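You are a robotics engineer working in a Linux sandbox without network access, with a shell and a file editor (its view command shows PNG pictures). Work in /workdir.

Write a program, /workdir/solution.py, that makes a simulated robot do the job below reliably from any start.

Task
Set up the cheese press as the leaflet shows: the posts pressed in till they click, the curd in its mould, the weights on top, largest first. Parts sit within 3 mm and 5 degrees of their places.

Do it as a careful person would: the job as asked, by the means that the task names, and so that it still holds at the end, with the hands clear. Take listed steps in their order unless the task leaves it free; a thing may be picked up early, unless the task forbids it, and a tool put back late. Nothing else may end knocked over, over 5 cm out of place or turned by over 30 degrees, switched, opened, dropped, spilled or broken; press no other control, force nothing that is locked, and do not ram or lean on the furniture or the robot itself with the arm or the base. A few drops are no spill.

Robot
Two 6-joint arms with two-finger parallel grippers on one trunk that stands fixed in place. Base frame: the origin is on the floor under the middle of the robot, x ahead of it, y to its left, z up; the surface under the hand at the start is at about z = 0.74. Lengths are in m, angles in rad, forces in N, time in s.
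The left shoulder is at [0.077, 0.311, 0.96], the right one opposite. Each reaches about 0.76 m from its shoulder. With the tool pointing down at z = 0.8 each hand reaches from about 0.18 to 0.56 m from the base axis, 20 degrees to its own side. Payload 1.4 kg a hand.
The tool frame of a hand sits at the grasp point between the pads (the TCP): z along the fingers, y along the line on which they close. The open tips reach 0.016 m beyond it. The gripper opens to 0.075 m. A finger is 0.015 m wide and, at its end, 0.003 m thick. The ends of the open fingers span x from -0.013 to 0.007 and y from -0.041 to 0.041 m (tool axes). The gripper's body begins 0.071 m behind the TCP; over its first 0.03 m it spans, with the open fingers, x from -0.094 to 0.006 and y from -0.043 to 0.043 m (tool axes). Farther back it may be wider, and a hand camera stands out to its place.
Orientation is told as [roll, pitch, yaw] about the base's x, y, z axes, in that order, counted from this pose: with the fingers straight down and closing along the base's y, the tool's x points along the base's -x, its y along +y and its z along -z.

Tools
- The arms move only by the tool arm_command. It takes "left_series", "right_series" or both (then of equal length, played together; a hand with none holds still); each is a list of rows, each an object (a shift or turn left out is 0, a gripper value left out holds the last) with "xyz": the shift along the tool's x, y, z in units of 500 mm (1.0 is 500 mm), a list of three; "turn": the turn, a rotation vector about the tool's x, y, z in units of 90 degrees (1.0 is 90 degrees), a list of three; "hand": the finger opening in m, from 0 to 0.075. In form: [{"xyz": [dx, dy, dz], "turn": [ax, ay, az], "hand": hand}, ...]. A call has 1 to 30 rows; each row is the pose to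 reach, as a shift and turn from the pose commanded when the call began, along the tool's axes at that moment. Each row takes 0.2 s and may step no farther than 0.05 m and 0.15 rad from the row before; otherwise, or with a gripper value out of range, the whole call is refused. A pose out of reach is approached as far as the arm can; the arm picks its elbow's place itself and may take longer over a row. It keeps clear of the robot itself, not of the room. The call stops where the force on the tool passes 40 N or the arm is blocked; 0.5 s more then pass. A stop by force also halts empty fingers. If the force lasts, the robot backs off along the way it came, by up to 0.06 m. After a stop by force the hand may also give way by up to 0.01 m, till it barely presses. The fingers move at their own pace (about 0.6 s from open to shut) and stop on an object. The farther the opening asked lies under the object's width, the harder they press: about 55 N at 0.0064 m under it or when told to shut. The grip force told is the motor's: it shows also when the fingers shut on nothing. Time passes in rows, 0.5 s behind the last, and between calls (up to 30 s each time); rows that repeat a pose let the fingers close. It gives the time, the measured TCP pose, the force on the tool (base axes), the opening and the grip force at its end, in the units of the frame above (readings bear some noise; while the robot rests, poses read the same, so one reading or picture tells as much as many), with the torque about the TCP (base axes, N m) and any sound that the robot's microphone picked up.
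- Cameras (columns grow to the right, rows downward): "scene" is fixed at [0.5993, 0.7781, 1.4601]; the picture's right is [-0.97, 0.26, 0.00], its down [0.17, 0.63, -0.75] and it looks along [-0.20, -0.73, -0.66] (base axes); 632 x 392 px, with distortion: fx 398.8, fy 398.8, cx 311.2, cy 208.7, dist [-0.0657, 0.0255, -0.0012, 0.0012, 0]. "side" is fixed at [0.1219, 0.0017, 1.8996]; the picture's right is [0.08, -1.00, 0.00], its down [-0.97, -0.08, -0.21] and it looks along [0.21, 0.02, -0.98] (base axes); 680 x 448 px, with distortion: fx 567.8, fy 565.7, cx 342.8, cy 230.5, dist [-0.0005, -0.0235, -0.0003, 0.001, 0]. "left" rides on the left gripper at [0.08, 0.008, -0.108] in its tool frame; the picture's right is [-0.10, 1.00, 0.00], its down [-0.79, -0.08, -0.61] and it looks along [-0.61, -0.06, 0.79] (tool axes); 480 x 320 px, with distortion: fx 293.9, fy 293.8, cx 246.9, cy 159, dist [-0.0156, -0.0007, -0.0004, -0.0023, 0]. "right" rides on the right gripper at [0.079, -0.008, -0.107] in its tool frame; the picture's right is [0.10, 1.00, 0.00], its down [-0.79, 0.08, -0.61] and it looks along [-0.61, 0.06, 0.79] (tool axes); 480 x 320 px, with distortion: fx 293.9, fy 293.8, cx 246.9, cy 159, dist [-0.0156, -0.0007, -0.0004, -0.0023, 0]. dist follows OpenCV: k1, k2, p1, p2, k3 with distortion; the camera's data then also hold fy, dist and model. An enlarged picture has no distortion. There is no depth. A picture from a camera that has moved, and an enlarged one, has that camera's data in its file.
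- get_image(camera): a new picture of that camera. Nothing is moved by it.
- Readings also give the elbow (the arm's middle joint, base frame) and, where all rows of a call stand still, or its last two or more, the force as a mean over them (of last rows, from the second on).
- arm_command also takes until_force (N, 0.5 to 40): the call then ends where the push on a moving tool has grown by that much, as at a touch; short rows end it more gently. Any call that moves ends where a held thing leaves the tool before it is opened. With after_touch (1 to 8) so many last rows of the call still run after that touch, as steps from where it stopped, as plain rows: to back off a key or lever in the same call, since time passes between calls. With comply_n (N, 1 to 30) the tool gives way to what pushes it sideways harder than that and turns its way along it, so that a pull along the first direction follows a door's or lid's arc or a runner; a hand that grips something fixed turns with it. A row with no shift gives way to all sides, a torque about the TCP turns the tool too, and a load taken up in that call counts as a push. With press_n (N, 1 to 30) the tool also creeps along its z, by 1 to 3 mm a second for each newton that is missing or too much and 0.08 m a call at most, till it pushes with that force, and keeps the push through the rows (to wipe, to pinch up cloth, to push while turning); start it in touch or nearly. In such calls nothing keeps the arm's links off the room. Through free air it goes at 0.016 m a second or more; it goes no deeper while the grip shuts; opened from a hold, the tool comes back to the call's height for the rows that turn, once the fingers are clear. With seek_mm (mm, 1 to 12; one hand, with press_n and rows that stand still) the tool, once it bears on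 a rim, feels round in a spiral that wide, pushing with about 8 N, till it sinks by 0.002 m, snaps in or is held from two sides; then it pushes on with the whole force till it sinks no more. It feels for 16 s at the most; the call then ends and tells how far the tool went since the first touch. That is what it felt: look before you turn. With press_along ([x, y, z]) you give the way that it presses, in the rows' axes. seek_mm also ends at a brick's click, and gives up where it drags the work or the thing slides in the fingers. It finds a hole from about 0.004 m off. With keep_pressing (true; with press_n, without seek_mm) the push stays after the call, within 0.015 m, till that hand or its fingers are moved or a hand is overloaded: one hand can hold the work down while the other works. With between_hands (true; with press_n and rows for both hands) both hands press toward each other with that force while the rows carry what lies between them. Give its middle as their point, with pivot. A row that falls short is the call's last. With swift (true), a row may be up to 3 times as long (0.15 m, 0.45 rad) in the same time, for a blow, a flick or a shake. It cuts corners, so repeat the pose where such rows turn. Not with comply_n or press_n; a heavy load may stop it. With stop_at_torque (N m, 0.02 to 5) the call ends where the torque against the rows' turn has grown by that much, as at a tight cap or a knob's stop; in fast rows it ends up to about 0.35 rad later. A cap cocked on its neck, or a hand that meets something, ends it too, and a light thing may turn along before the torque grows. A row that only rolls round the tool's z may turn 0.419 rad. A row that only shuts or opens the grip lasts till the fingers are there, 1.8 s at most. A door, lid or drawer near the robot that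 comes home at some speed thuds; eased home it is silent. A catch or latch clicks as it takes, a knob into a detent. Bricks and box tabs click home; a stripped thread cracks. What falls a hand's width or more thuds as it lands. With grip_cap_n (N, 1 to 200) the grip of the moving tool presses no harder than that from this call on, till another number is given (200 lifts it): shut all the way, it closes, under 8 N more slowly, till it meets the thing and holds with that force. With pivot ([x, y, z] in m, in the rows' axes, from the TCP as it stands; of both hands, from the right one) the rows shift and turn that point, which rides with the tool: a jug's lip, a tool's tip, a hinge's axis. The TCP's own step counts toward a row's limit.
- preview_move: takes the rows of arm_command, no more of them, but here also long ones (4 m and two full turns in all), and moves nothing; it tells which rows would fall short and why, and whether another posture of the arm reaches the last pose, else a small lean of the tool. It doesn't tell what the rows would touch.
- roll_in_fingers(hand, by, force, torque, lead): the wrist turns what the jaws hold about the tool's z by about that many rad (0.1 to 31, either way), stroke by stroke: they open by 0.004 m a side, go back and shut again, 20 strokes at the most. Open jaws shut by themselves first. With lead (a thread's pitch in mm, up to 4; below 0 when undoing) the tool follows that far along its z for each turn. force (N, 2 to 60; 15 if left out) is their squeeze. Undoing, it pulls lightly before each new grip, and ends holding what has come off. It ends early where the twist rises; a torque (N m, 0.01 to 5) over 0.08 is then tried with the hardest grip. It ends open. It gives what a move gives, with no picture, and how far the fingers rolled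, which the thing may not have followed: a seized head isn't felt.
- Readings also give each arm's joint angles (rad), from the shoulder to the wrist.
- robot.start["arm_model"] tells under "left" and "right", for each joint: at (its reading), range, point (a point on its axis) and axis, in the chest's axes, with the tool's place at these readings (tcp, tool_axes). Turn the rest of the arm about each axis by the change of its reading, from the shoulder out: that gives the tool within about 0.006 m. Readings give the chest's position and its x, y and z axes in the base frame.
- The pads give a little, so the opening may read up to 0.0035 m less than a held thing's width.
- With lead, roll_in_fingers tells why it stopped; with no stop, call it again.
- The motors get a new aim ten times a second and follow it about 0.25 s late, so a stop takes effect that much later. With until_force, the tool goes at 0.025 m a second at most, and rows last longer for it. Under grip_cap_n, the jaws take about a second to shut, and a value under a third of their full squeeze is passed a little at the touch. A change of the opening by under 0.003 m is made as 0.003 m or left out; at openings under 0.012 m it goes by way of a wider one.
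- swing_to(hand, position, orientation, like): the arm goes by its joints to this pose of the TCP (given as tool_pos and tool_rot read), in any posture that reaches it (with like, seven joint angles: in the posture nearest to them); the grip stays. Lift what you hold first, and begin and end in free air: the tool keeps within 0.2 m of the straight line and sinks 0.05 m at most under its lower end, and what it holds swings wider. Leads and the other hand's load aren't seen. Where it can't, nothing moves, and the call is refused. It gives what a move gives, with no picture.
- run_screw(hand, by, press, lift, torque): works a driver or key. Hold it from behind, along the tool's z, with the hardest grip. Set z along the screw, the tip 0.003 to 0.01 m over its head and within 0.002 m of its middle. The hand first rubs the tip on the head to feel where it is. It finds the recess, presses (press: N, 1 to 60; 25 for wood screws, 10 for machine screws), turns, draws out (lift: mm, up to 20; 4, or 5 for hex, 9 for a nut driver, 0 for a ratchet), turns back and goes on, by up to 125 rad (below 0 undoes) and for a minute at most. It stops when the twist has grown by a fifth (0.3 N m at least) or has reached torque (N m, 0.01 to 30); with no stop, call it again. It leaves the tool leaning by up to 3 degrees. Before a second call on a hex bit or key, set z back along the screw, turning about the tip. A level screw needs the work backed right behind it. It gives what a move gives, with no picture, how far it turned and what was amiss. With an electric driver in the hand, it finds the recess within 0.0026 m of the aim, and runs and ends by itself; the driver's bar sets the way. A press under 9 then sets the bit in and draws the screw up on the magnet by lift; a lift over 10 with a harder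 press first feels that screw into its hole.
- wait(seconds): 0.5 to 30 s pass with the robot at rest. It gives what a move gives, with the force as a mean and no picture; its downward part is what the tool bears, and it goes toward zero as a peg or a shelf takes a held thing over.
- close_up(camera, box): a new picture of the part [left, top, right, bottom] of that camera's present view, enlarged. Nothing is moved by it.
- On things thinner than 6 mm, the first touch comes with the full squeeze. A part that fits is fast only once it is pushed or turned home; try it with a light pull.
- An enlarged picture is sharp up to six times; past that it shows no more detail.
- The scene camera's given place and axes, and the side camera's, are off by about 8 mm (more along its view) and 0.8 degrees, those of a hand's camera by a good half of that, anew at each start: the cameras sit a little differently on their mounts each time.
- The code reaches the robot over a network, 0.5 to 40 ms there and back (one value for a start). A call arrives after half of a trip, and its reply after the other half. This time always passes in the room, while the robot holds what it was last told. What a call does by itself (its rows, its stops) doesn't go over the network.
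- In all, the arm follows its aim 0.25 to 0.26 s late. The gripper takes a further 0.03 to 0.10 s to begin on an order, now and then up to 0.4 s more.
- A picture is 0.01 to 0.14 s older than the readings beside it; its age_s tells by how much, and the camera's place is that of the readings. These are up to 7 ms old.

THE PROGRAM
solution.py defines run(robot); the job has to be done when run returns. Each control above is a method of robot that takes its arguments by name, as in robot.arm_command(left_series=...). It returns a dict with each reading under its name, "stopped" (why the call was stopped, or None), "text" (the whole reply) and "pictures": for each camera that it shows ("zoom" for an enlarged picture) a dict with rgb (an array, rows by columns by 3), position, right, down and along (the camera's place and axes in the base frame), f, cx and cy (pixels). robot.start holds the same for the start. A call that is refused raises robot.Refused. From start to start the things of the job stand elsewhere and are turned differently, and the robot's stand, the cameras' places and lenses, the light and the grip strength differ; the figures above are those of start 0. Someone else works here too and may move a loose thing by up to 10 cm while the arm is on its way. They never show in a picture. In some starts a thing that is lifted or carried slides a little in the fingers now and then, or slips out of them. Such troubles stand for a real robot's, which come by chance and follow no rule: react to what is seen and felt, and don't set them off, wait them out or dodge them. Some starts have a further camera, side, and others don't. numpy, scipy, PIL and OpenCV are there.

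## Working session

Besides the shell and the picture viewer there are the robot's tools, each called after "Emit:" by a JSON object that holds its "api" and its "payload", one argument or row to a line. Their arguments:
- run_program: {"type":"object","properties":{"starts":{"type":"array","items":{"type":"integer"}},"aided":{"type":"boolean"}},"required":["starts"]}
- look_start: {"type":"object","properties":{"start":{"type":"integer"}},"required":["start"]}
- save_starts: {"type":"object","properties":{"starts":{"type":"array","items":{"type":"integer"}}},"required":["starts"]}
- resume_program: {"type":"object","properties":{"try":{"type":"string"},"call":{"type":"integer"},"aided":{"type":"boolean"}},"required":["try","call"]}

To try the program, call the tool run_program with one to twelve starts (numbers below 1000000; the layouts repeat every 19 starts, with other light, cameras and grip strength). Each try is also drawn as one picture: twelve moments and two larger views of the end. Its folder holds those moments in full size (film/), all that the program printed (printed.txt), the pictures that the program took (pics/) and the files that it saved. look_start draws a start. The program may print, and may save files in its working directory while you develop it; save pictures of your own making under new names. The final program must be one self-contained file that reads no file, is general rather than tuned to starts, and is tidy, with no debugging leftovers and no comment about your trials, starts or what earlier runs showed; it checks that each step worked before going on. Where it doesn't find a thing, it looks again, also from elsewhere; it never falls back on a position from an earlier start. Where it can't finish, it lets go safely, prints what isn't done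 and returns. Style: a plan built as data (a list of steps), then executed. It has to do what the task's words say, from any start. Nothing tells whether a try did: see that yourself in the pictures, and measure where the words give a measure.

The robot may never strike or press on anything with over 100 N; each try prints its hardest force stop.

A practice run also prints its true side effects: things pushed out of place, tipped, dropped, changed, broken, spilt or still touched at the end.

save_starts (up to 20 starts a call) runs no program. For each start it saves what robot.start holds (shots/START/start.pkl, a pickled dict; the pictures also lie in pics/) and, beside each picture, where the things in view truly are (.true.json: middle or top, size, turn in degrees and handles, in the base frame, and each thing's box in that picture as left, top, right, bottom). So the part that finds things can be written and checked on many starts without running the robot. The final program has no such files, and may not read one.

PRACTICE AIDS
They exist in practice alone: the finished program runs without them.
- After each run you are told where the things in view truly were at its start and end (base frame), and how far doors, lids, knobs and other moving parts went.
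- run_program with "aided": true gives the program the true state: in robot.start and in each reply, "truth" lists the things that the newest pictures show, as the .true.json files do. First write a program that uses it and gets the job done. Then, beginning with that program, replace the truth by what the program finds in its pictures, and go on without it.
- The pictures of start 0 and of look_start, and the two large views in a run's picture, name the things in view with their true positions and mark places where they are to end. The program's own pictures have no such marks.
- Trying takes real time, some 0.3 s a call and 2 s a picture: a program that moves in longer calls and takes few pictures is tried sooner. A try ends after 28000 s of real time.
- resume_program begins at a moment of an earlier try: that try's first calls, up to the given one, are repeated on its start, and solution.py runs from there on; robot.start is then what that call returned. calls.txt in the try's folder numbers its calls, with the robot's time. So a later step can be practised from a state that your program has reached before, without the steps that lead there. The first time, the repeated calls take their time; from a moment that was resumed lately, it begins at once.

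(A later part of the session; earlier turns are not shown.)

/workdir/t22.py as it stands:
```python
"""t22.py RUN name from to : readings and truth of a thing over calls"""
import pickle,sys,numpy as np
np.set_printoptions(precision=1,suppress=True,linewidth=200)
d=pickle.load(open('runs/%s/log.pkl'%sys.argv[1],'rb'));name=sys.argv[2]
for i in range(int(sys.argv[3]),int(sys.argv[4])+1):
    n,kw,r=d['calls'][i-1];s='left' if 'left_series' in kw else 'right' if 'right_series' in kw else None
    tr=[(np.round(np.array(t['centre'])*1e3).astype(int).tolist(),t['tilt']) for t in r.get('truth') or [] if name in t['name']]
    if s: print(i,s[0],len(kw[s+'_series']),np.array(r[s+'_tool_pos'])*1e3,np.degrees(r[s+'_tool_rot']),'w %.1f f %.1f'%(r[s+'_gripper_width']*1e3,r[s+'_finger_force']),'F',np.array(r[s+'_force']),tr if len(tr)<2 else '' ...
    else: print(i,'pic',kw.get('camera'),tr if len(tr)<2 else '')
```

Emit:
{"api": "run_program", "payload": {
  "starts": [114,115,117,120,121,123,124,125,129,130,131,132],
  "aided": true
}}

```text
start 114: the program ran to its end; ended at 1054 s after 781 calls; force stops 0; side effects: none; picture: runs/025_start114/film.png
truly, at the start (base frame, m): cheese press base middle [0.355, -0.038, 0.757], turned 177.0 degrees; whey dish middle [0.329, 0.154, 0.76], turned 76.0 degrees; cheese mould middle [0.43, 0.147, 0.777], turned -90.0 degrees; round of curd middle [0.495, 0.408, 0.758], turned 69.0 degrees; follower middle [0.325, 0.328, 0.762], turned -54.0 degrees; pusher block middle [0.42, 0.32, 0.765], turned -103.0 degrees; pressing plate middle [0.515, -0.384, 0.799], turned 115.0 degrees; large press weight middle [0.33, -0.307, 0.762], turned -90.0 degrees; middle press weight middle [0.278, -0.441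, 0.761], turned 25.0 degrees; small press weight middle [0.33, -0.218, 0.762], turned -90.0 degrees; press post middle [0.51, 0.32, 0.818], turned -90.0 degrees; press post middle [0.51, 0.26, 0.818], turned -90.0 degrees; press post middle [0.51, 0.2, 0.818], turned -90.0 degrees; press post middle [0.51, 0.14, 0.818], turned -90.0 degrees; right cheese board middle [0.405, -0.31, 0.744], turned -90.0 degrees; left cheese board middle [0.405, 0.23, 0.755], turned -90.0 degrees
truly, at the end (base frame, m): cheese press base middle [0.355, -0.038, 0.757], turned 177.0 degrees; whey dish middle [0.355, -0.037, 0.78], turned 52.0 degrees; cheese mould middle [0.355, -0.038, 0.801], turned -108.0 degrees; round of curd middle [0.356, -0.039, 0.795], turned -54.0 degrees; follower middle [0.356, -0.038, 0.827], turned -111.0 degrees; pusher block middle [0.356, -0.037, 0.838], turned -163.0 degrees; pressing plate middle [0.354, -0.036, 0.904], turned 177.0 degrees; large press weight middle [0.354, -0.036, 0.881], turned -26.0 degrees; middle press weight middle [0.354, -0.036, 0.908], turned 133.0 degrees; small press weight middle [0.354, -0.035, 0.934], turned -63.0 degrees; press post middle [0.276, 0.018, 0.825], turned -146.0 degrees; press post middle [0.27, -0.086, 0.825], turned -152.0 degrees; press post middle [0.439, 0.01, 0.825], turned -118.0 degrees; press post middle [0.434, -0.094, 0.825], turned -124.0 degrees; right cheese board middle [0.405, -0.31, 0.744], turned -90.0 degrees; left cheese board middle [0.405, 0.23, 0.755], turned -90.0 degrees
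calls 781 real 1438 cpu 128

start 115: the program ran to its end; ended at 1105 s after 706 calls; force stops 0; side effects: none; picture: runs/025_start115/film.png
truly, at the start (base frame, m): cheese press base middle [0.284, 0.072, 0.757], turned 159.0 degrees; whey dish middle [0.277, 0.272, 0.76], turned -93.0 degrees; cheese mould middle [0.381, 0.248, 0.777], turned -93.0 degrees; round of curd middle [0.48, 0.508, 0.758], turned -87.0 degrees; follower middle [0.273, 0.418, 0.762], turned -10.0 degrees; pusher block middle [0.379, 0.326, 0.765], turned -179.0 degrees; pressing plate middle [0.441, -0.311, 0.799], turned -60.0 degrees; large press weight middle [0.213, -0.237, 0.76], turned -152.0 degrees; middle press weight middle [0.245, -0.33, 0.762], turned -82.0 degrees; small press weight middle [0.275, -0.138, 0.762], turned 39.0 degrees; press post middle [0.471, 0.415, 0.818], turned -93.0 degrees; press post middle [0.467, 0.355, 0.818], turned -93.0 degrees; press post middle [0.464, 0.296, 0.818], turned -93.0 degrees; press post middle [0.46, 0.236, 0.818], turned -93.0 degrees; left cheese board middle [0.361, 0.332, 0.755], turned -93.0 degrees; right cheese board middle [0.363, -0.215, 0.744], turned -90.0 degrees
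truly, at the end (base frame, m): cheese press base middle [0.284, 0.072, 0.757], turned 159.0 degrees; whey dish middle [0.285, 0.073, 0.78], turned -127.0 degrees; cheese mould middle [0.285, 0.073, 0.801], turned -146.0 degrees; round of curd middle [0.287, 0.073, 0.795], turned -155.0 degrees; follower middle [0.284, 0.073, 0.827], turned -112.0 degrees; pusher block middle [0.284, 0.073, 0.839], turned 137.0 degrees; pressing plate middle [0.283, 0.073, 0.905], turned -21.0 degrees; large press weight middle [0.211, -0.233, 0.759], turned -155.0 degrees; middle press weight middle [0.245, -0.33, 0.762], turned -82.0 degrees; small press weight middle [0.275, -0.138, 0.762], turned 39.0 degrees; press post middle [0.226, 0.15, 0.825], turned -135.0 degrees; press post middle [0.189, 0.053, 0.825], turned -103.0 degrees; press post middle [0.379, 0.091, 0.825], turned -125.0 degrees; press post middle [0.342, -0.006, 0.825], turned -132.0 degrees; left cheese board middle [0.36, 0.332, 0.755], turned -94.0 degrees; right cheese board middle [0.363, -0.215, 0.744], turned -90.0 degrees
post 1: it does not sit as it should
the large weight: the right hand is held back
the large weight: the right hand is held back
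the large weight: the right hand is held back
the large weight: the right hand is held back
the large weight: the right hand is held back
the large weight: the right hand is held back
the large weight: the right hand is held back
Stopped: 7 tries have failed. Not done: put the large weight in its place; put the middle weight in its place; put the small weight in its place
calls 706 real 1569 cpu 125

start 117: the program ran to its end; ended at 1056 s after 754 calls; force stops 0; side effects: none; picture: runs/025_start117/film.png
truly, at the start (base frame, m): cheese press base middle [0.359, -0.107, 0.757], turned -119.0 degrees; whey dish middle [0.325, 0.115, 0.76], turned -90.0 degrees; cheese mould middle [0.43, 0.097, 0.777], turned -90.0 degrees; round of curd middle [0.49, 0.322, 0.764], turned 174.0 degrees; follower middle [0.322, 0.287, 0.762], turned 14.0 degrees; pusher block middle [0.413, 0.188, 0.765], turned 149.0 degrees; pressing plate middle [0.468, -0.383, 0.799], turned -91.0 degrees; large press weight middle [0.245, -0.432, 0.758], turned 71.0 degrees; middle press weight middle [0.329, -0.47, 0.762], turned -91.0 degrees; small press weight middle [0.333, -0.288, 0.762], turned -91.0 degrees; press post middle [0.51, 0.27, 0.818], turned -90.0 degrees; press post middle [0.51, 0.21, 0.818], turned -90.0 degrees; press post middle [0.51, 0.15, 0.818], turned -90.0 degrees; press post middle [0.51, 0.09, 0.818], turned -90.0 degrees; right cheese board middle [0.406, -0.382, 0.744], turned -91.0 degrees; left cheese board middle [0.405, 0.18, 0.755], turned -90.0 degrees
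truly, at the end (base frame, m): cheese press base middle [0.359, -0.107, 0.757], turned -119.0 degrees; whey dish middle [0.359, -0.107, 0.78], turned -118.0 degrees; cheese mould middle [0.359, -0.107, 0.801], turned -118.0 degrees; round of curd middle [0.36, -0.106, 0.795], turned 45.0 degrees; follower middle [0.359, -0.106, 0.827], turned -44.0 degrees; pusher block middle [0.359, -0.106, 0.838], turned 98.0 degrees; pressing plate middle [0.359, -0.106, 0.904], turned -119.0 degrees; large press weight middle [0.358, -0.106, 0.881], turned -117.0 degrees; middle press weight middle [0.358, -0.106, 0.908], turned -30.0 degrees; small press weight middle [0.358, -0.105, 0.934], turned -53.0 degrees; press post middle [0.353, -0.01, 0.825], turned -134.0 degrees; press post middle [0.274, -0.153, 0.825], turned -145.0 degrees; press post middle [0.444, -0.06, 0.825], turned -113.0 degrees; press post middle [0.365, -0.204, 0.825], turned -141.0 degrees; right cheese board middle [0.406, -0.382, 0.744], turned -91.0 degrees; left cheese board middle [0.405, 0.18, 0.755], turned -90.0 degrees
the dish: it is not where it was
calls 754 real 1402 cpu 118

start 120: the program ran to its end; ended at 1549 s after 1177 calls; force stops 0; side effects: none; picture: runs/025_start120/film.png
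truly, at the start (base frame, m): cheese press base middle [0.525, 0.01, 0.757], turned -90.0 degrees; whey dish middle [0.374, 0.139, 0.758], turned 160.0 degrees; cheese mould middle [0.53, 0.197, 0.777], turned -90.0 degrees; round of curd middle [0.53, 0.422, 0.764], turned -112.0 degrees; follower middle [0.453, 0.378, 0.762], turned -179.0 degrees; pusher block middle [0.518, 0.269, 0.765], turned 149.0 degrees; pressing plate middle [0.574, -0.262, 0.799], turned -91.0 degrees; large press weight middle [0.437, -0.257, 0.762], turned -91.0 degrees; middle press weight middle [0.348, -0.322, 0.758], turned -140.0 degrees; small press weight middle [0.439, -0.168, 0.762], turned -91.0 degrees; press post middle [0.61, 0.37, 0.818], turned -90.0 degrees; press post middle [0.61, 0.31, 0.818], turned -90.0 degrees; press post middle [0.61, 0.25, 0.818], turned -90.0 degrees; press post middle [0.61, 0.19, 0.818], turned -90.0 degrees; right cheese board middle [0.512, -0.261, 0.744], turned -91.0 degrees; left cheese board middle [0.505, 0.28, 0.755], turned -90.0 degrees
truly, at the end (base frame, m): cheese press base middle [0.524, 0.011, 0.757], turned -90.0 degrees; whey dish middle [0.524, 0.01, 0.78], turned -125.0 degrees; cheese mould middle [0.525, 0.011, 0.801], turned -120.0 degrees; round of curd middle [0.525, 0.01, 0.795], turned -155.0 degrees; follower middle [0.525, 0.012, 0.827], turned 144.0 degrees; pusher block middle [0.525, 0.012, 0.839], turned 127.0 degrees; pressing plate middle [0.524, 0.011, 0.905], turned -90.0 degrees; large press weight middle [0.442, -0.254, 0.762], turned -94.0 degrees; middle press weight middle [0.348, -0.322, 0.758], turned -140.0 degrees; small press weight middle [0.439, -0.168, 0.762], turned -91.0 degrees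; press post middle [0.472, 0.092, 0.825], turned -113.0 degrees; press post middle [0.473, -0.072, 0.825], turned -135.0 degrees; press post middle [0.576, 0.093, 0.825], turned -104.0 degrees; press post middle [0.577, -0.071, 0.825], turned -112.0 degrees; left cheese board middle [0.505, 0.28, 0.755], turned -90.0 degrees; right cheese board middle [0.512, -0.261, 0.744], turned -91.0 degrees
post 1: it is caught on the way down
the large weight: it is caught on the way down
the large weight: it is caught on the way down
the large weight: the right arm does not reach
the large weight: the right arm does not reach
the large weight: the right arm finds no free way
the large weight: the right arm finds no free way
the large weight: the right arm finds no free way
Stopped: 7 tries have failed. Not done: put the large weight in its place; put the middle weight in its place; put the small weight in its place
calls 1177 real 2030 cpu 134

start 121: the program ran to its end; ended at 1074 s after 797 calls; force stops 0; side effects: none; picture: runs/025_start121/film.png
truly, at the start (base frame, m): cheese press base middle [0.425, 0.01, 0.757], turned -90.0 degrees; whey dish middle [0.279, 0.196, 0.76], turned -143.0 degrees; cheese mould middle [0.43, 0.197, 0.777], turned -90.0 degrees; round of curd middle [0.517, 0.457, 0.758], turned 70.0 degrees; follower middle [0.294, 0.394, 0.762], turned 139.0 degrees; pusher block middle [0.418, 0.268, 0.765], turned 87.0 degrees; pressing plate middle [0.506, -0.341, 0.799], turned -112.0 degrees; large press weight middle [0.297, -0.271, 0.762], turned -132.0 degrees; middle press weight middle [0.319, -0.377, 0.762], turned -67.0 degrees; small press weight middle [0.327, -0.128, 0.76], turned 82.0 degrees; press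 post middle [0.51, 0.37, 0.818], turned -90.0 degrees; press post middle [0.51, 0.31, 0.818], turned -90.0 degrees; press post middle [0.51, 0.25, 0.818], turned -90.0 degrees; press post middle [0.51, 0.19, 0.818], turned -90.0 degrees; right cheese board middle [0.416, -0.262, 0.744], turned -89.0 degrees; left cheese board middle [0.405, 0.28, 0.755], turned -90.0 degrees
truly, at the end (base frame, m): cheese press base middle [0.425, 0.01, 0.757], turned -90.0 degrees; whey dish middle [0.424, 0.01, 0.78], turned -155.0 degrees; cheese mould middle [0.425, 0.01, 0.801], turned -137.0 degrees; round of curd middle [0.426, 0.009, 0.795], turned 14.0 degrees; follower middle [0.426, 0.01, 0.827], turned 65.0 degrees; pusher block middle [0.426, 0.009, 0.838], turned 33.0 degrees; pressing plate middle [0.426, 0.011, 0.904], turned -90.0 degrees; large press weight middle [0.426, 0.01, 0.881], turned -132.0 degrees; middle press weight middle [0.425, 0.011, 0.908], turned 1.0 degrees; small press weight middle [0.426, 0.01, 0.934], turned 61.0 degrees; press post middle [0.373, 0.092, 0.825], turned -135.0 degrees; press post middle [0.477, 0.092, 0.825], turned -117.0 degrees; press post middle [0.373, -0.072, 0.825], turned -134.0 degrees; press post middle [0.477, -0.072, 0.825], turned -128.0 degrees; left cheese board middle [0.405, 0.28, 0.755], turned -90.0 degrees; right cheese board middle [0.416, -0.262, 0.744], turned -89.0 degrees
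the pusher: it is not where it was
calls 797 real 1454 cpu 119

start 123: the program ran to its end; ended at 1129 s after 751 calls; force stops 0; side effects: none; picture: runs/025_start123/film.png
truly, at the start (base frame, m): cheese press base middle [0.298, 0.077, 0.757], turned -84.0 degrees; whey dish middle [0.239, 0.26, 0.76], turned -12.0 degrees; cheese mould middle [0.383, 0.344, 0.777], turned -123.0 degrees; round of curd middle [0.471, 0.503, 0.758], turned -109.0 degrees; follower middle [0.27, 0.383, 0.762], turned 27.0 degrees; pusher block middle [0.196, 0.381, 0.761], turned -104.0 degrees; pressing plate middle [0.433, -0.307, 0.799], turned 114.0 degrees; large press weight middle [0.268, -0.194, 0.762], turned 146.0 degrees; middle press weight middle [0.205, -0.288, 0.76], turned 117.0 degrees; small press weight middle [0.27, -0.075, 0.759], turned 95.0 degrees; press post middle [0.46, 0.42, 0.818], turned -90.0 degrees; press post middle [0.46, 0.36, 0.818], turned -90.0 degrees; press post middle [0.46, 0.3, 0.818], turned -90.0 degrees; press post middle [0.46, 0.24, 0.818], turned -90.0 degrees; right cheese board middle [0.355, -0.21, 0.744], turned -90.0 degrees; left cheese board middle [0.355, 0.33, 0.755], turned -90.0 degrees
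truly, at the end (base frame, m): cheese press base middle [0.298, 0.077, 0.757], turned -84.0 degrees; whey dish middle [0.299, 0.076, 0.78], turned -29.0 degrees; cheese mould middle [0.3, 0.076, 0.801], turned -165.0 degrees; round of curd middle [0.301, 0.077, 0.795], turned -174.0 degrees; follower middle [0.299, 0.077, 0.827], turned -35.0 degrees; pusher block middle [0.298, 0.077, 0.839], turned 148.0 degrees; pressing plate middle [0.435, -0.307, 0.799], turned 114.0 degrees; large press weight middle [0.268, -0.194, 0.762], turned 146.0 degrees; middle press weight middle [0.205, -0.288, 0.76], turned 117.0 degrees; small press weight middle [0.27, -0.075, 0.759], turned 95.0 degrees; press post middle [0.238, 0.153, 0.825], turned -145.0 degrees; press post middle [0.341, 0.164, 0.825], turned -117.0 degrees; press post middle [0.255, -0.01, 0.825], turned -145.0 degrees; press post middle [0.358, 0.0, 0.825], turned -131.0 degrees; left cheese board middle [0.355, 0.33, 0.755], turned -90.0 degrees; right cheese board middle [0.355, -0.21, 0.744], turned -90.0 degrees
the pusher: the right arm finds no free way
the plate: the press is not where it was
the plate: the press is not where it was
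the plate: the press is not where it was
the plate: the press is not where it was
the plate: the press is not where it was
the plate: the press is not where it was
the plate: the press is not where it was
Stopped: 7 tries have failed. Not done: put the plate in its place; put the large weight in its place; put the middle weight in its place; put the small weight in its place
calls 751 real 1555 cpu 118

start 124: the program ran to its end; ended at 1010 s after 755 calls; force stops 0; side effects: none; picture: runs/025_start124/film.png
truly, at the start (base frame, m): cheese press base middle [0.437, 0.054, 0.757], turned 152.0 degrees; whey dish middle [0.346, 0.27, 0.76], turned 110.0 degrees; cheese mould middle [0.453, 0.271, 0.777], turned -176.0 degrees; round of curd middle [0.546, 0.511, 0.758], turned -68.0 degrees; follower middle [0.337, 0.416, 0.762], turned 12.0 degrees; pusher block middle [0.48, 0.335, 0.765], turned -90.0 degrees; pressing plate middle [0.56, -0.284, 0.799], turned 63.0 degrees; large press weight middle [0.341, -0.224, 0.762], turned 17.0 degrees; middle press weight middle [0.32, -0.311, 0.762], turned -35.0 degrees; small press weight middle [0.384, -0.143, 0.762], turned -102.0 degrees; press post middle [0.56, 0.42, 0.818], turned -90.0 degrees; press post middle [0.56, 0.36, 0.818], turned -90.0 degrees; press post middle [0.56, 0.3, 0.818], turned -90.0 degrees; press post middle [0.56, 0.24, 0.818], turned -90.0 degrees; right cheese board middle [0.455, -0.21, 0.744], turned -90.0 degrees; left cheese board middle [0.455, 0.33, 0.755], turned -90.0 degrees
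truly, at the end (base frame, m): cheese press base middle [0.437, 0.054, 0.757], turned 152.0 degrees; whey dish middle [0.437, 0.053, 0.78], turned 85.0 degrees; cheese mould middle [0.438, 0.053, 0.801], turned 144.0 degrees; round of curd middle [0.44, 0.053, 0.795], turned -121.0 degrees; follower middle [0.438, 0.053, 0.827], turned -46.0 degrees; pusher block middle [0.438, 0.053, 0.838], turned -126.0 degrees; pressing plate middle [0.436, 0.054, 0.904], turned 152.0 degrees; large press weight middle [0.436, 0.055, 0.881], turned 42.0 degrees; middle press weight middle [0.437, 0.055, 0.908], turned 35.0 degrees; small press weight middle [0.436, 0.055, 0.934], turned -85.0 degrees; press post middle [0.389, 0.138, 0.825], turned -128.0 degrees; press post middle [0.341, 0.046, 0.825], turned -132.0 degrees; press post middle [0.534, 0.062, 0.825], turned -117.0 degrees; press post middle [0.486, -0.03, 0.825], turned -125.0 degrees; left cheese board middle [0.455, 0.33, 0.755], turned -90.0 degrees; right cheese board middle [0.455, -0.21, 0.744], turned -90.0 degrees
calls 755 real 1401 cpu 112

start 125: the program ran to its end; ended at 1177 s after 870 calls; force stops 0; side effects: none; picture: runs/025_start125/film.png
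truly, at the start (base frame, m): cheese press base middle [0.456, 0.015, 0.757], turned 102.0 degrees; whey dish middle [0.353, 0.205, 0.76], turned -91.0 degrees; cheese mould middle [0.496, 0.212, 0.777], turned -40.0 degrees; round of curd middle [0.553, 0.458, 0.758], turned 102.0 degrees; follower middle [0.425, 0.361, 0.762], turned -110.0 degrees; pusher block middle [0.317, 0.39, 0.765], turned 89.0 degrees; pressing plate middle [0.567, -0.35, 0.799], turned -111.0 degrees; large press weight middle [0.373, -0.283, 0.762], turned 81.0 degrees; middle press weight middle [0.308, -0.395, 0.759], turned 73.0 degrees; small press weight middle [0.387, -0.167, 0.762], turned -94.0 degrees; press post middle [0.56, 0.37, 0.818], turned -90.0 degrees; press post middle [0.56, 0.31, 0.818], turned -90.0 degrees; press post middle [0.56, 0.25, 0.818], turned -90.0 degrees; press post middle [0.56, 0.19, 0.818], turned -90.0 degrees; left cheese board middle [0.455, 0.28, 0.755], turned -90.0 degrees; right cheese board middle [0.456, -0.264, 0.744], turned -94.0 degrees
truly, at the end (base frame, m): cheese press base middle [0.456, 0.015, 0.757], turned 102.0 degrees; whey dish middle [0.457, 0.015, 0.78], turned -103.0 degrees; cheese mould middle [0.456, 0.014, 0.801], turned -73.0 degrees; round of curd middle [0.456, 0.015, 0.795], turned 48.0 degrees; follower middle [0.456, 0.015, 0.827], turned -150.0 degrees; pusher block middle [0.456, 0.015, 0.838], turned 34.0 degrees; pressing plate middle [0.457, 0.016, 0.904], turned -78.0 degrees; large press weight middle [0.456, 0.015, 0.881], turned 120.0 degrees; middle press weight middle [0.457, 0.016, 0.908], turned 160.0 degrees; small press weight middle [0.456, 0.015, 0.934], turned -59.0 degrees; press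 post middle [0.388, 0.085, 0.825], turned -131.0 degrees; press post middle [0.49, 0.106, 0.825], turned -120.0 degrees; press post middle [0.422, -0.076, 0.825], turned -131.0 degrees; press post middle [0.524, -0.055, 0.825], turned -125.0 degrees; left cheese board middle [0.455, 0.28, 0.755], turned -90.0 degrees; right cheese board middle [0.456, -0.264, 0.744], turned -94.0 degrees
the plate: the press is not where it was
calls 870 real 1546 cpu 125

start 129: the program ran to its end; ended at 1162 s after 842 calls; force stops 0; side effects: none; picture: runs/025_start129/film.png
truly, at the start (base frame, m): cheese press base middle [0.433, 0.111, 0.757], turned 164.0 degrees; whey dish middle [0.326, 0.316, 0.76], turned 61.0 degrees; cheese mould middle [0.486, 0.347, 0.777], turned 64.0 degrees; round of curd middle [0.565, 0.557, 0.758], turned 176.0 degrees; follower middle [0.38, 0.455, 0.762], turned -90.0 degrees; pusher block middle [0.439, 0.457, 0.765], turned 2.0 degrees; pressing plate middle [0.518, -0.172, 0.799], turned -93.0 degrees; large press weight middle [0.381, -0.163, 0.762], turned -93.0 degrees; middle press weight middle [0.305, -0.27, 0.761], turned 39.0 degrees; small press weight middle [0.393, -0.088, 0.762], turned -5.0 degrees; press post middle [0.56, 0.47, 0.818], turned -90.0 degrees; press post middle [0.56, 0.41, 0.818], turned -90.0 degrees; press post middle [0.56, 0.35, 0.818], turned -90.0 degrees; press post middle [0.56, 0.29, 0.818], turned -90.0 degrees; right cheese board middle [0.456, -0.169, 0.744], turned -93.0 degrees; left cheese board middle [0.455, 0.38, 0.755], turned -90.0 degrees
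truly, at the end (base frame, m): cheese press base middle [0.433, 0.112, 0.757], turned 164.0 degrees; whey dish middle [0.432, 0.111, 0.78], turned 30.0 degrees; cheese mould middle [0.433, 0.112, 0.801], turned 21.0 degrees; round of curd middle [0.432, 0.113, 0.795], turned 124.0 degrees; follower middle [0.433, 0.111, 0.827], turned -144.0 degrees; pusher block middle [0.433, 0.111, 0.838], turned -46.0 degrees; pressing plate middle [0.433, 0.113, 0.904], turned -16.0 degrees; large press weight middle [0.432, 0.112, 0.881], turned -64.0 degrees; middle press weight middle [0.432, 0.112, 0.908], turned 141.0 degrees; small press weight middle [0.432, 0.113, 0.934], turned 16.0 degrees; press post middle [0.369, 0.185, 0.825], turned -131.0 degrees; press post middle [0.34, 0.085, 0.825], turned -143.0 degrees; press post middle [0.526, 0.138, 0.825], turned -115.0 degrees; press post middle [0.497, 0.039, 0.825], turned -118.0 degrees; left cheese board middle [0.455, 0.38, 0.755], turned -90.0 degrees; right cheese board middle [0.456, -0.169, 0.744], turned -93.0 degrees
the plate: the press is not where it was
the plate: the press is not where it was
calls 842 real 1619 cpu 130

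start 130: the program ran to its end; ended at 1293 s after 854 calls; force stops 0; side effects: none; picture: runs/025_start130/film.png
truly, at the start (base frame, m): cheese press base middle [0.307, 0.114, 0.757], turned -148.0 degrees; whey dish middle [0.275, 0.315, 0.76], turned -90.0 degrees; cheese mould middle [0.38, 0.297, 0.777], turned -90.0 degrees; round of curd middle [0.38, 0.522, 0.764], turned 128.0 degrees; follower middle [0.288, 0.498, 0.762], turned 8.0 degrees; pusher block middle [0.198, 0.417, 0.761], turned -97.0 degrees; pressing plate middle [0.399, -0.26, 0.799], turned -2.0 degrees; large press weight middle [0.262, -0.166, 0.762], turned -95.0 degrees; middle press weight middle [0.203, -0.271, 0.762], turned 72.0 degrees; small press weight middle [0.27, -0.078, 0.762], turned -95.0 degrees; press post middle [0.46, 0.47, 0.818], turned -90.0 degrees; press post middle [0.46, 0.41, 0.818], turned -90.0 degrees; press post middle [0.46, 0.35, 0.818], turned -90.0 degrees; press post middle [0.46, 0.29, 0.818], turned -90.0 degrees; right cheese board middle [0.336, -0.176, 0.744], turned -95.0 degrees; left cheese board middle [0.355, 0.38, 0.755], turned -90.0 degrees
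truly, at the end (base frame, m): cheese press base middle [0.307, 0.115, 0.757], turned -148.0 degrees; whey dish middle [0.307, 0.114, 0.78], turned -143.0 degrees; cheese mould middle [0.307, 0.114, 0.801], turned -137.0 degrees; round of curd middle [0.308, 0.114, 0.795], turned 45.0 degrees; follower middle [0.306, 0.114, 0.827], turned -81.0 degrees; pusher block middle [0.306, 0.114, 0.838], turned -144.0 degrees; pressing plate middle [0.308, 0.114, 0.904], turned 32.0 degrees; large press weight middle [0.307, 0.114, 0.881], turned -111.0 degrees; middle press weight middle [0.307, 0.114, 0.908], turned -112.0 degrees; small press weight middle [0.308, 0.113, 0.934], turned -111.0 degrees; press post middle [0.21, 0.116, 0.825], turned -132.0 degrees; press post middle [0.35, 0.202, 0.825], turned -117.0 degrees; press post middle [0.265, 0.027, 0.825], turned -152.0 degrees; press post middle [0.404, 0.113, 0.825], turned -118.0 degrees; left cheese board middle [0.355, 0.38, 0.755], turned -90.0 degrees; right cheese board middle [0.336, -0.176, 0.744], turned -95.0 degrees
the dish: it is not where it was
post 2: it does not sit as it should
post 4: it does not go into its place
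post 4: it does not go into its place
the middle weight: the left arm finds no free way
the middle weight: the left arm finds no free way
calls 854 real 1752 cpu 147

start 131: the program ran to its end; ended at 1102 s after 800 calls; force stops 0; side effects: none; picture: runs/025_start131/film.png
truly, at the start (base frame, m): cheese press base middle [0.369, -0.095, 0.757], turned -21.0 degrees; whey dish middle [0.311, 0.12, 0.76], turned 41.0 degrees; cheese mould middle [0.437, 0.162, 0.777], turned -4.0 degrees; round of curd middle [0.463, 0.36, 0.758], turned 126.0 degrees; follower middle [0.382, 0.285, 0.762], turned 89.0 degrees; pusher block middle [0.254, 0.268, 0.762], turned 66.0 degrees; pressing plate middle [0.485, -0.401, 0.799], turned -180.0 degrees; large press weight middle [0.247, -0.366, 0.759], turned 155.0 degrees; middle press weight middle [0.283, -0.49, 0.759], turned 143.0 degrees; small press weight middle [0.336, -0.295, 0.762], turned -36.0 degrees; press post middle [0.51, 0.27, 0.818], turned -90.0 degrees; press post middle [0.51, 0.21, 0.818], turned -90.0 degrees; press post middle [0.51, 0.15, 0.818], turned -90.0 degrees; press post middle [0.51, 0.09, 0.818], turned -90.0 degrees; right cheese board middle [0.405, -0.352, 0.744], turned -91.0 degrees; left cheese board middle [0.405, 0.18, 0.755], turned -90.0 degrees
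truly, at the end (base frame, m): cheese press base middle [0.37, -0.094, 0.757], turned -21.0 degrees; whey dish middle [0.369, -0.095, 0.78], turned 20.0 degrees; cheese mould middle [0.37, -0.094, 0.801], turned -62.0 degrees; round of curd middle [0.371, -0.093, 0.795], turned 72.0 degrees; follower middle [0.37, -0.095, 0.827], turned 91.0 degrees; pusher block middle [0.37, -0.095, 0.838], turned -21.0 degrees; pressing plate middle [0.369, -0.094, 0.904], turned 159.0 degrees; large press weight middle [0.368, -0.095, 0.881], turned 86.0 degrees; middle press weight middle [0.369, -0.094, 0.908], turned -106.0 degrees; small press weight middle [0.369, -0.093, 0.934], turned -5.0 degrees; press post middle [0.311, -0.017, 0.825], turned -140.0 degrees; press post middle [0.275, -0.114, 0.825], turned -138.0 degrees; press post middle [0.465, -0.075, 0.825], turned -119.0 degrees; press post middle [0.428, -0.172, 0.825], turned -119.0 degrees; right cheese board middle [0.405, -0.352, 0.744], turned -91.0 degrees; left cheese board middle [0.405, 0.18, 0.755], turned -90.0 degrees
the curd: it slipped out of the left hand
calls 800 real 1503 cpu 122

start 132: the program ran to its end; ended at 1100 s after 798 calls; force stops 0; side effects: none; picture: runs/025_start132/film.png
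truly, at the start (base frame, m): cheese press base middle [0.465, 0.008, 0.757], turned -82.0 degrees; whey dish middle [0.375, 0.215, 0.76], turned -90.0 degrees; cheese mould middle [0.488, 0.198, 0.777], turned 83.0 degrees; round of curd middle [0.516, 0.45, 0.758], turned 71.0 degrees; follower middle [0.344, 0.344, 0.762], turned -122.0 degrees; pusher block middle [0.48, 0.285, 0.765], turned -90.0 degrees; pressing plate middle [0.584, -0.323, 0.799], turned 15.0 degrees; large press weight middle [0.305, -0.269, 0.76], turned -3.0 degrees; middle press weight middle [0.364, -0.375, 0.762], turned 121.0 degrees; small press weight middle [0.375, -0.166, 0.762], turned -87.0 degrees; press post middle [0.56, 0.37, 0.818], turned -90.0 degrees; press post middle [0.56, 0.31, 0.818], turned -90.0 degrees; press post middle [0.56, 0.25, 0.818], turned -90.0 degrees; press post middle [0.56, 0.19, 0.818], turned -90.0 degrees; right cheese board middle [0.455, -0.255, 0.744], turned -87.0 degrees; left cheese board middle [0.455, 0.28, 0.755], turned -90.0 degrees
truly, at the end (base frame, m): cheese press base middle [0.465, 0.008, 0.757], turned -82.0 degrees; whey dish middle [0.466, 0.008, 0.78], turned -112.0 degrees; cheese mould middle [0.466, 0.007, 0.801], turned 39.0 degrees; round of curd middle [0.466, 0.006, 0.795], turned 12.0 degrees; follower middle [0.466, 0.008, 0.827], turned -173.0 degrees; pusher block middle [0.467, 0.008, 0.838], turned -130.0 degrees; pressing plate middle [0.465, 0.009, 0.904], turned 99.0 degrees; large press weight middle [0.464, 0.009, 0.881], turned -10.0 degrees; middle press weight middle [0.465, 0.01, 0.908], turned 174.0 degrees; small press weight middle [0.464, 0.01, 0.934], turned -71.0 degrees; press post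 middle [0.402, 0.082, 0.825], turned -125.0 degrees; press post middle [0.504, 0.097, 0.825], turned -111.0 degrees; press post middle [0.426, -0.081, 0.825], turned -131.0 degrees; press post middle [0.528, -0.065, 0.825], turned -119.0 degrees; left cheese board middle [0.455, 0.28, 0.755], turned -90.0 degrees; right cheese board middle [0.455, -0.255, 0.744], turned -87.0 degrees
the curd: the left arm fell short
calls 798 real 1486 cpu 123
```

View /workdir/start0/pics/000_side.png

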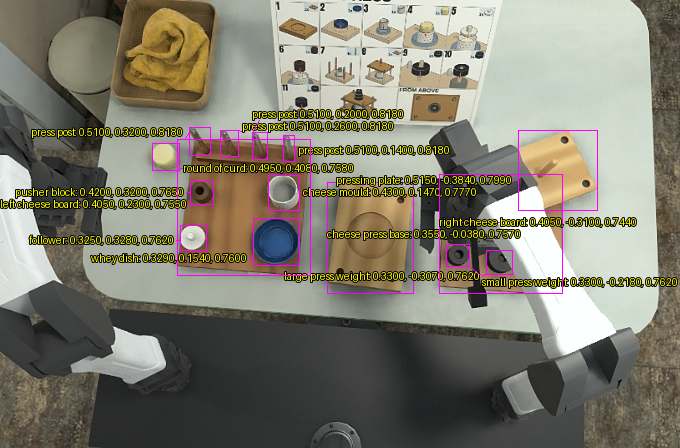

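```bash
cd /workdir && for d in runs/025_*; do cp solution.py $d/sol.py; done; grep -A14 'Put the large' runs/025_start115/notes.txt | cut -c1-130; n=$(grep 'held back' runs/025_start115/notes.txt | head -1 | cut -d' ' -f1 | tr -d '#'); python t22.py 025_start115 large $((n-6)) $n
```

```text
#583 ===== Put the large weight
#586 spot q 0.85 [-4.3 -0.   3.3] lean 3.4 z 751.1
#586 grasp right score 0.84 tilt -15 h 24
#589 spot q 0.81 [-0.3 -1.6  0.1] lean 4.5 z 751.2
#593 spot q 0.89 [ 1.3  0.2 -0.7] lean 3.9 z 750.5
#595 closed 57.1 mm 58.2 N
#598 grip q 0.77 [ 0.1  0.5 -1.1 -0.1 -7.5  0.1] open 56.5
#603 grip q 0.80 [-2.8  0.   0.6 -0.1 -6.2 -0. ] open 56.5
#603 meas 125/158 38/46 0/0 0/0 79/82 107/117 hand [ 0.6 -1.  -2.4] off [-11.8 -12.5  94.3] lean 10.8
#608 trouble the right hand is held back
#615 base 0.8939393939393939 [-1.  -1.  -0.   0.  -0.  -3.7]
#620 meas 115/151 77/97 0/0 0/0 107/107 142/149 hand [-0.  -2.4 -0.5] off [  6.2 -11.9  87.8] lean 4.0
#623 trouble the right hand is held back
#629 base 0.9076923076923077 [-1.7 -0.7 -0.   0.  -0.  -2.2]
#634 meas 120/154 77/96 0/0 0/0 95/98 154/160 hand [ 0.  -0.8 -1. ] off [ 8.  -8.2 86.4] lean 3.9
602 pic right [([273, 60, 975], 11)]
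603 pic left [([273, 60, 975], 11)]
604 r 5 [257.1  81.4 997.4] [ -6.4  28.6 169.5] w 56.5 f 55.1 F [0.1 5.5 0.1] [([277, 65, 968], 2)]  
605 r 3 [258.8  85.2 997. ] [ -7.2  29.1 169.3] w 56.5 f 55.1 F [ 0.1 -1.4 -2.6] [([279, 69, 968], 1)]  
606 r 3 [260.6  86.8 996.7] [ -7.5  29.5 169.1] w 56.5 f 54.8 F [-1.  -0.7 -3.9] [([280, 71, 967], 1)]  
607 r 3 [261.7  88.9 996.3] [ -8.   29.5 168.8] w 56.5 f 54.6 F [-0.4 -0.5 -4.3] [([281, 73, 966], 1)]  
608 r 3 [262.4  89.  996.6] [ -8.1  29.6 168.8] w 56.5 f 54.0 F [ 0.1  1.1 -3.7] [([281, 73, 966], 1)]  
```

```bash
cd /workdir; ls; wc -l src/*.py; ls runs | tail -15
```

```text
build.py
cal.pkl
colours.pkl
core.py
dev.py
devlog.py
ed.py
exp1.py
exp2.py
exp3.py
exp4.py
exp5.py
exp6.py
fake.py
fits.pkl
fr.py
frames.py
frames_017.pkl
keep_017.py
keep_022.py
kin.py
lay.py
mont.py
moves.pkl
old
pics
plot.py
replay.py
runs
shots
solution.py
spots.pkl
src
start0
stock.py
t1.py
t10.py
t11.py
t12.py
t13.py
t14.py
t15.py
t16.py
t17.py
t18.py
t19.py
t2.py
t20.py
t21.py
t22.py
t3.py
t4.py
t5.py
t6.py
t7.py
t8.py
t9.py
tcal.py
tcal2.py
tcol.py
tcov.py
tfind.py
tfing.py
tjoint.py
tk.py
tl.py
tlag.py
tools_layout.py
tplan.py
v
v1.py
v2.py
vis.py
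  107 src/a_head.py
  193 src/b_shapes.py
   76 src/c_parts.py
   60 src/d_kinematics.py
  215 src/e_vision.py
  195 src/f_arm.py
  219 src/g_find.py
   77 src/h_calibrate.py
  233 src/i_plan.py
  596 src/j_job.py
 1971 total
022_start99
023_start0
024_start96
025_start114
025_start115
025_start117
025_start120
025_start121
025_start123
025_start124
025_start125
025_start129
025_start130
025_start131
025_start132
```

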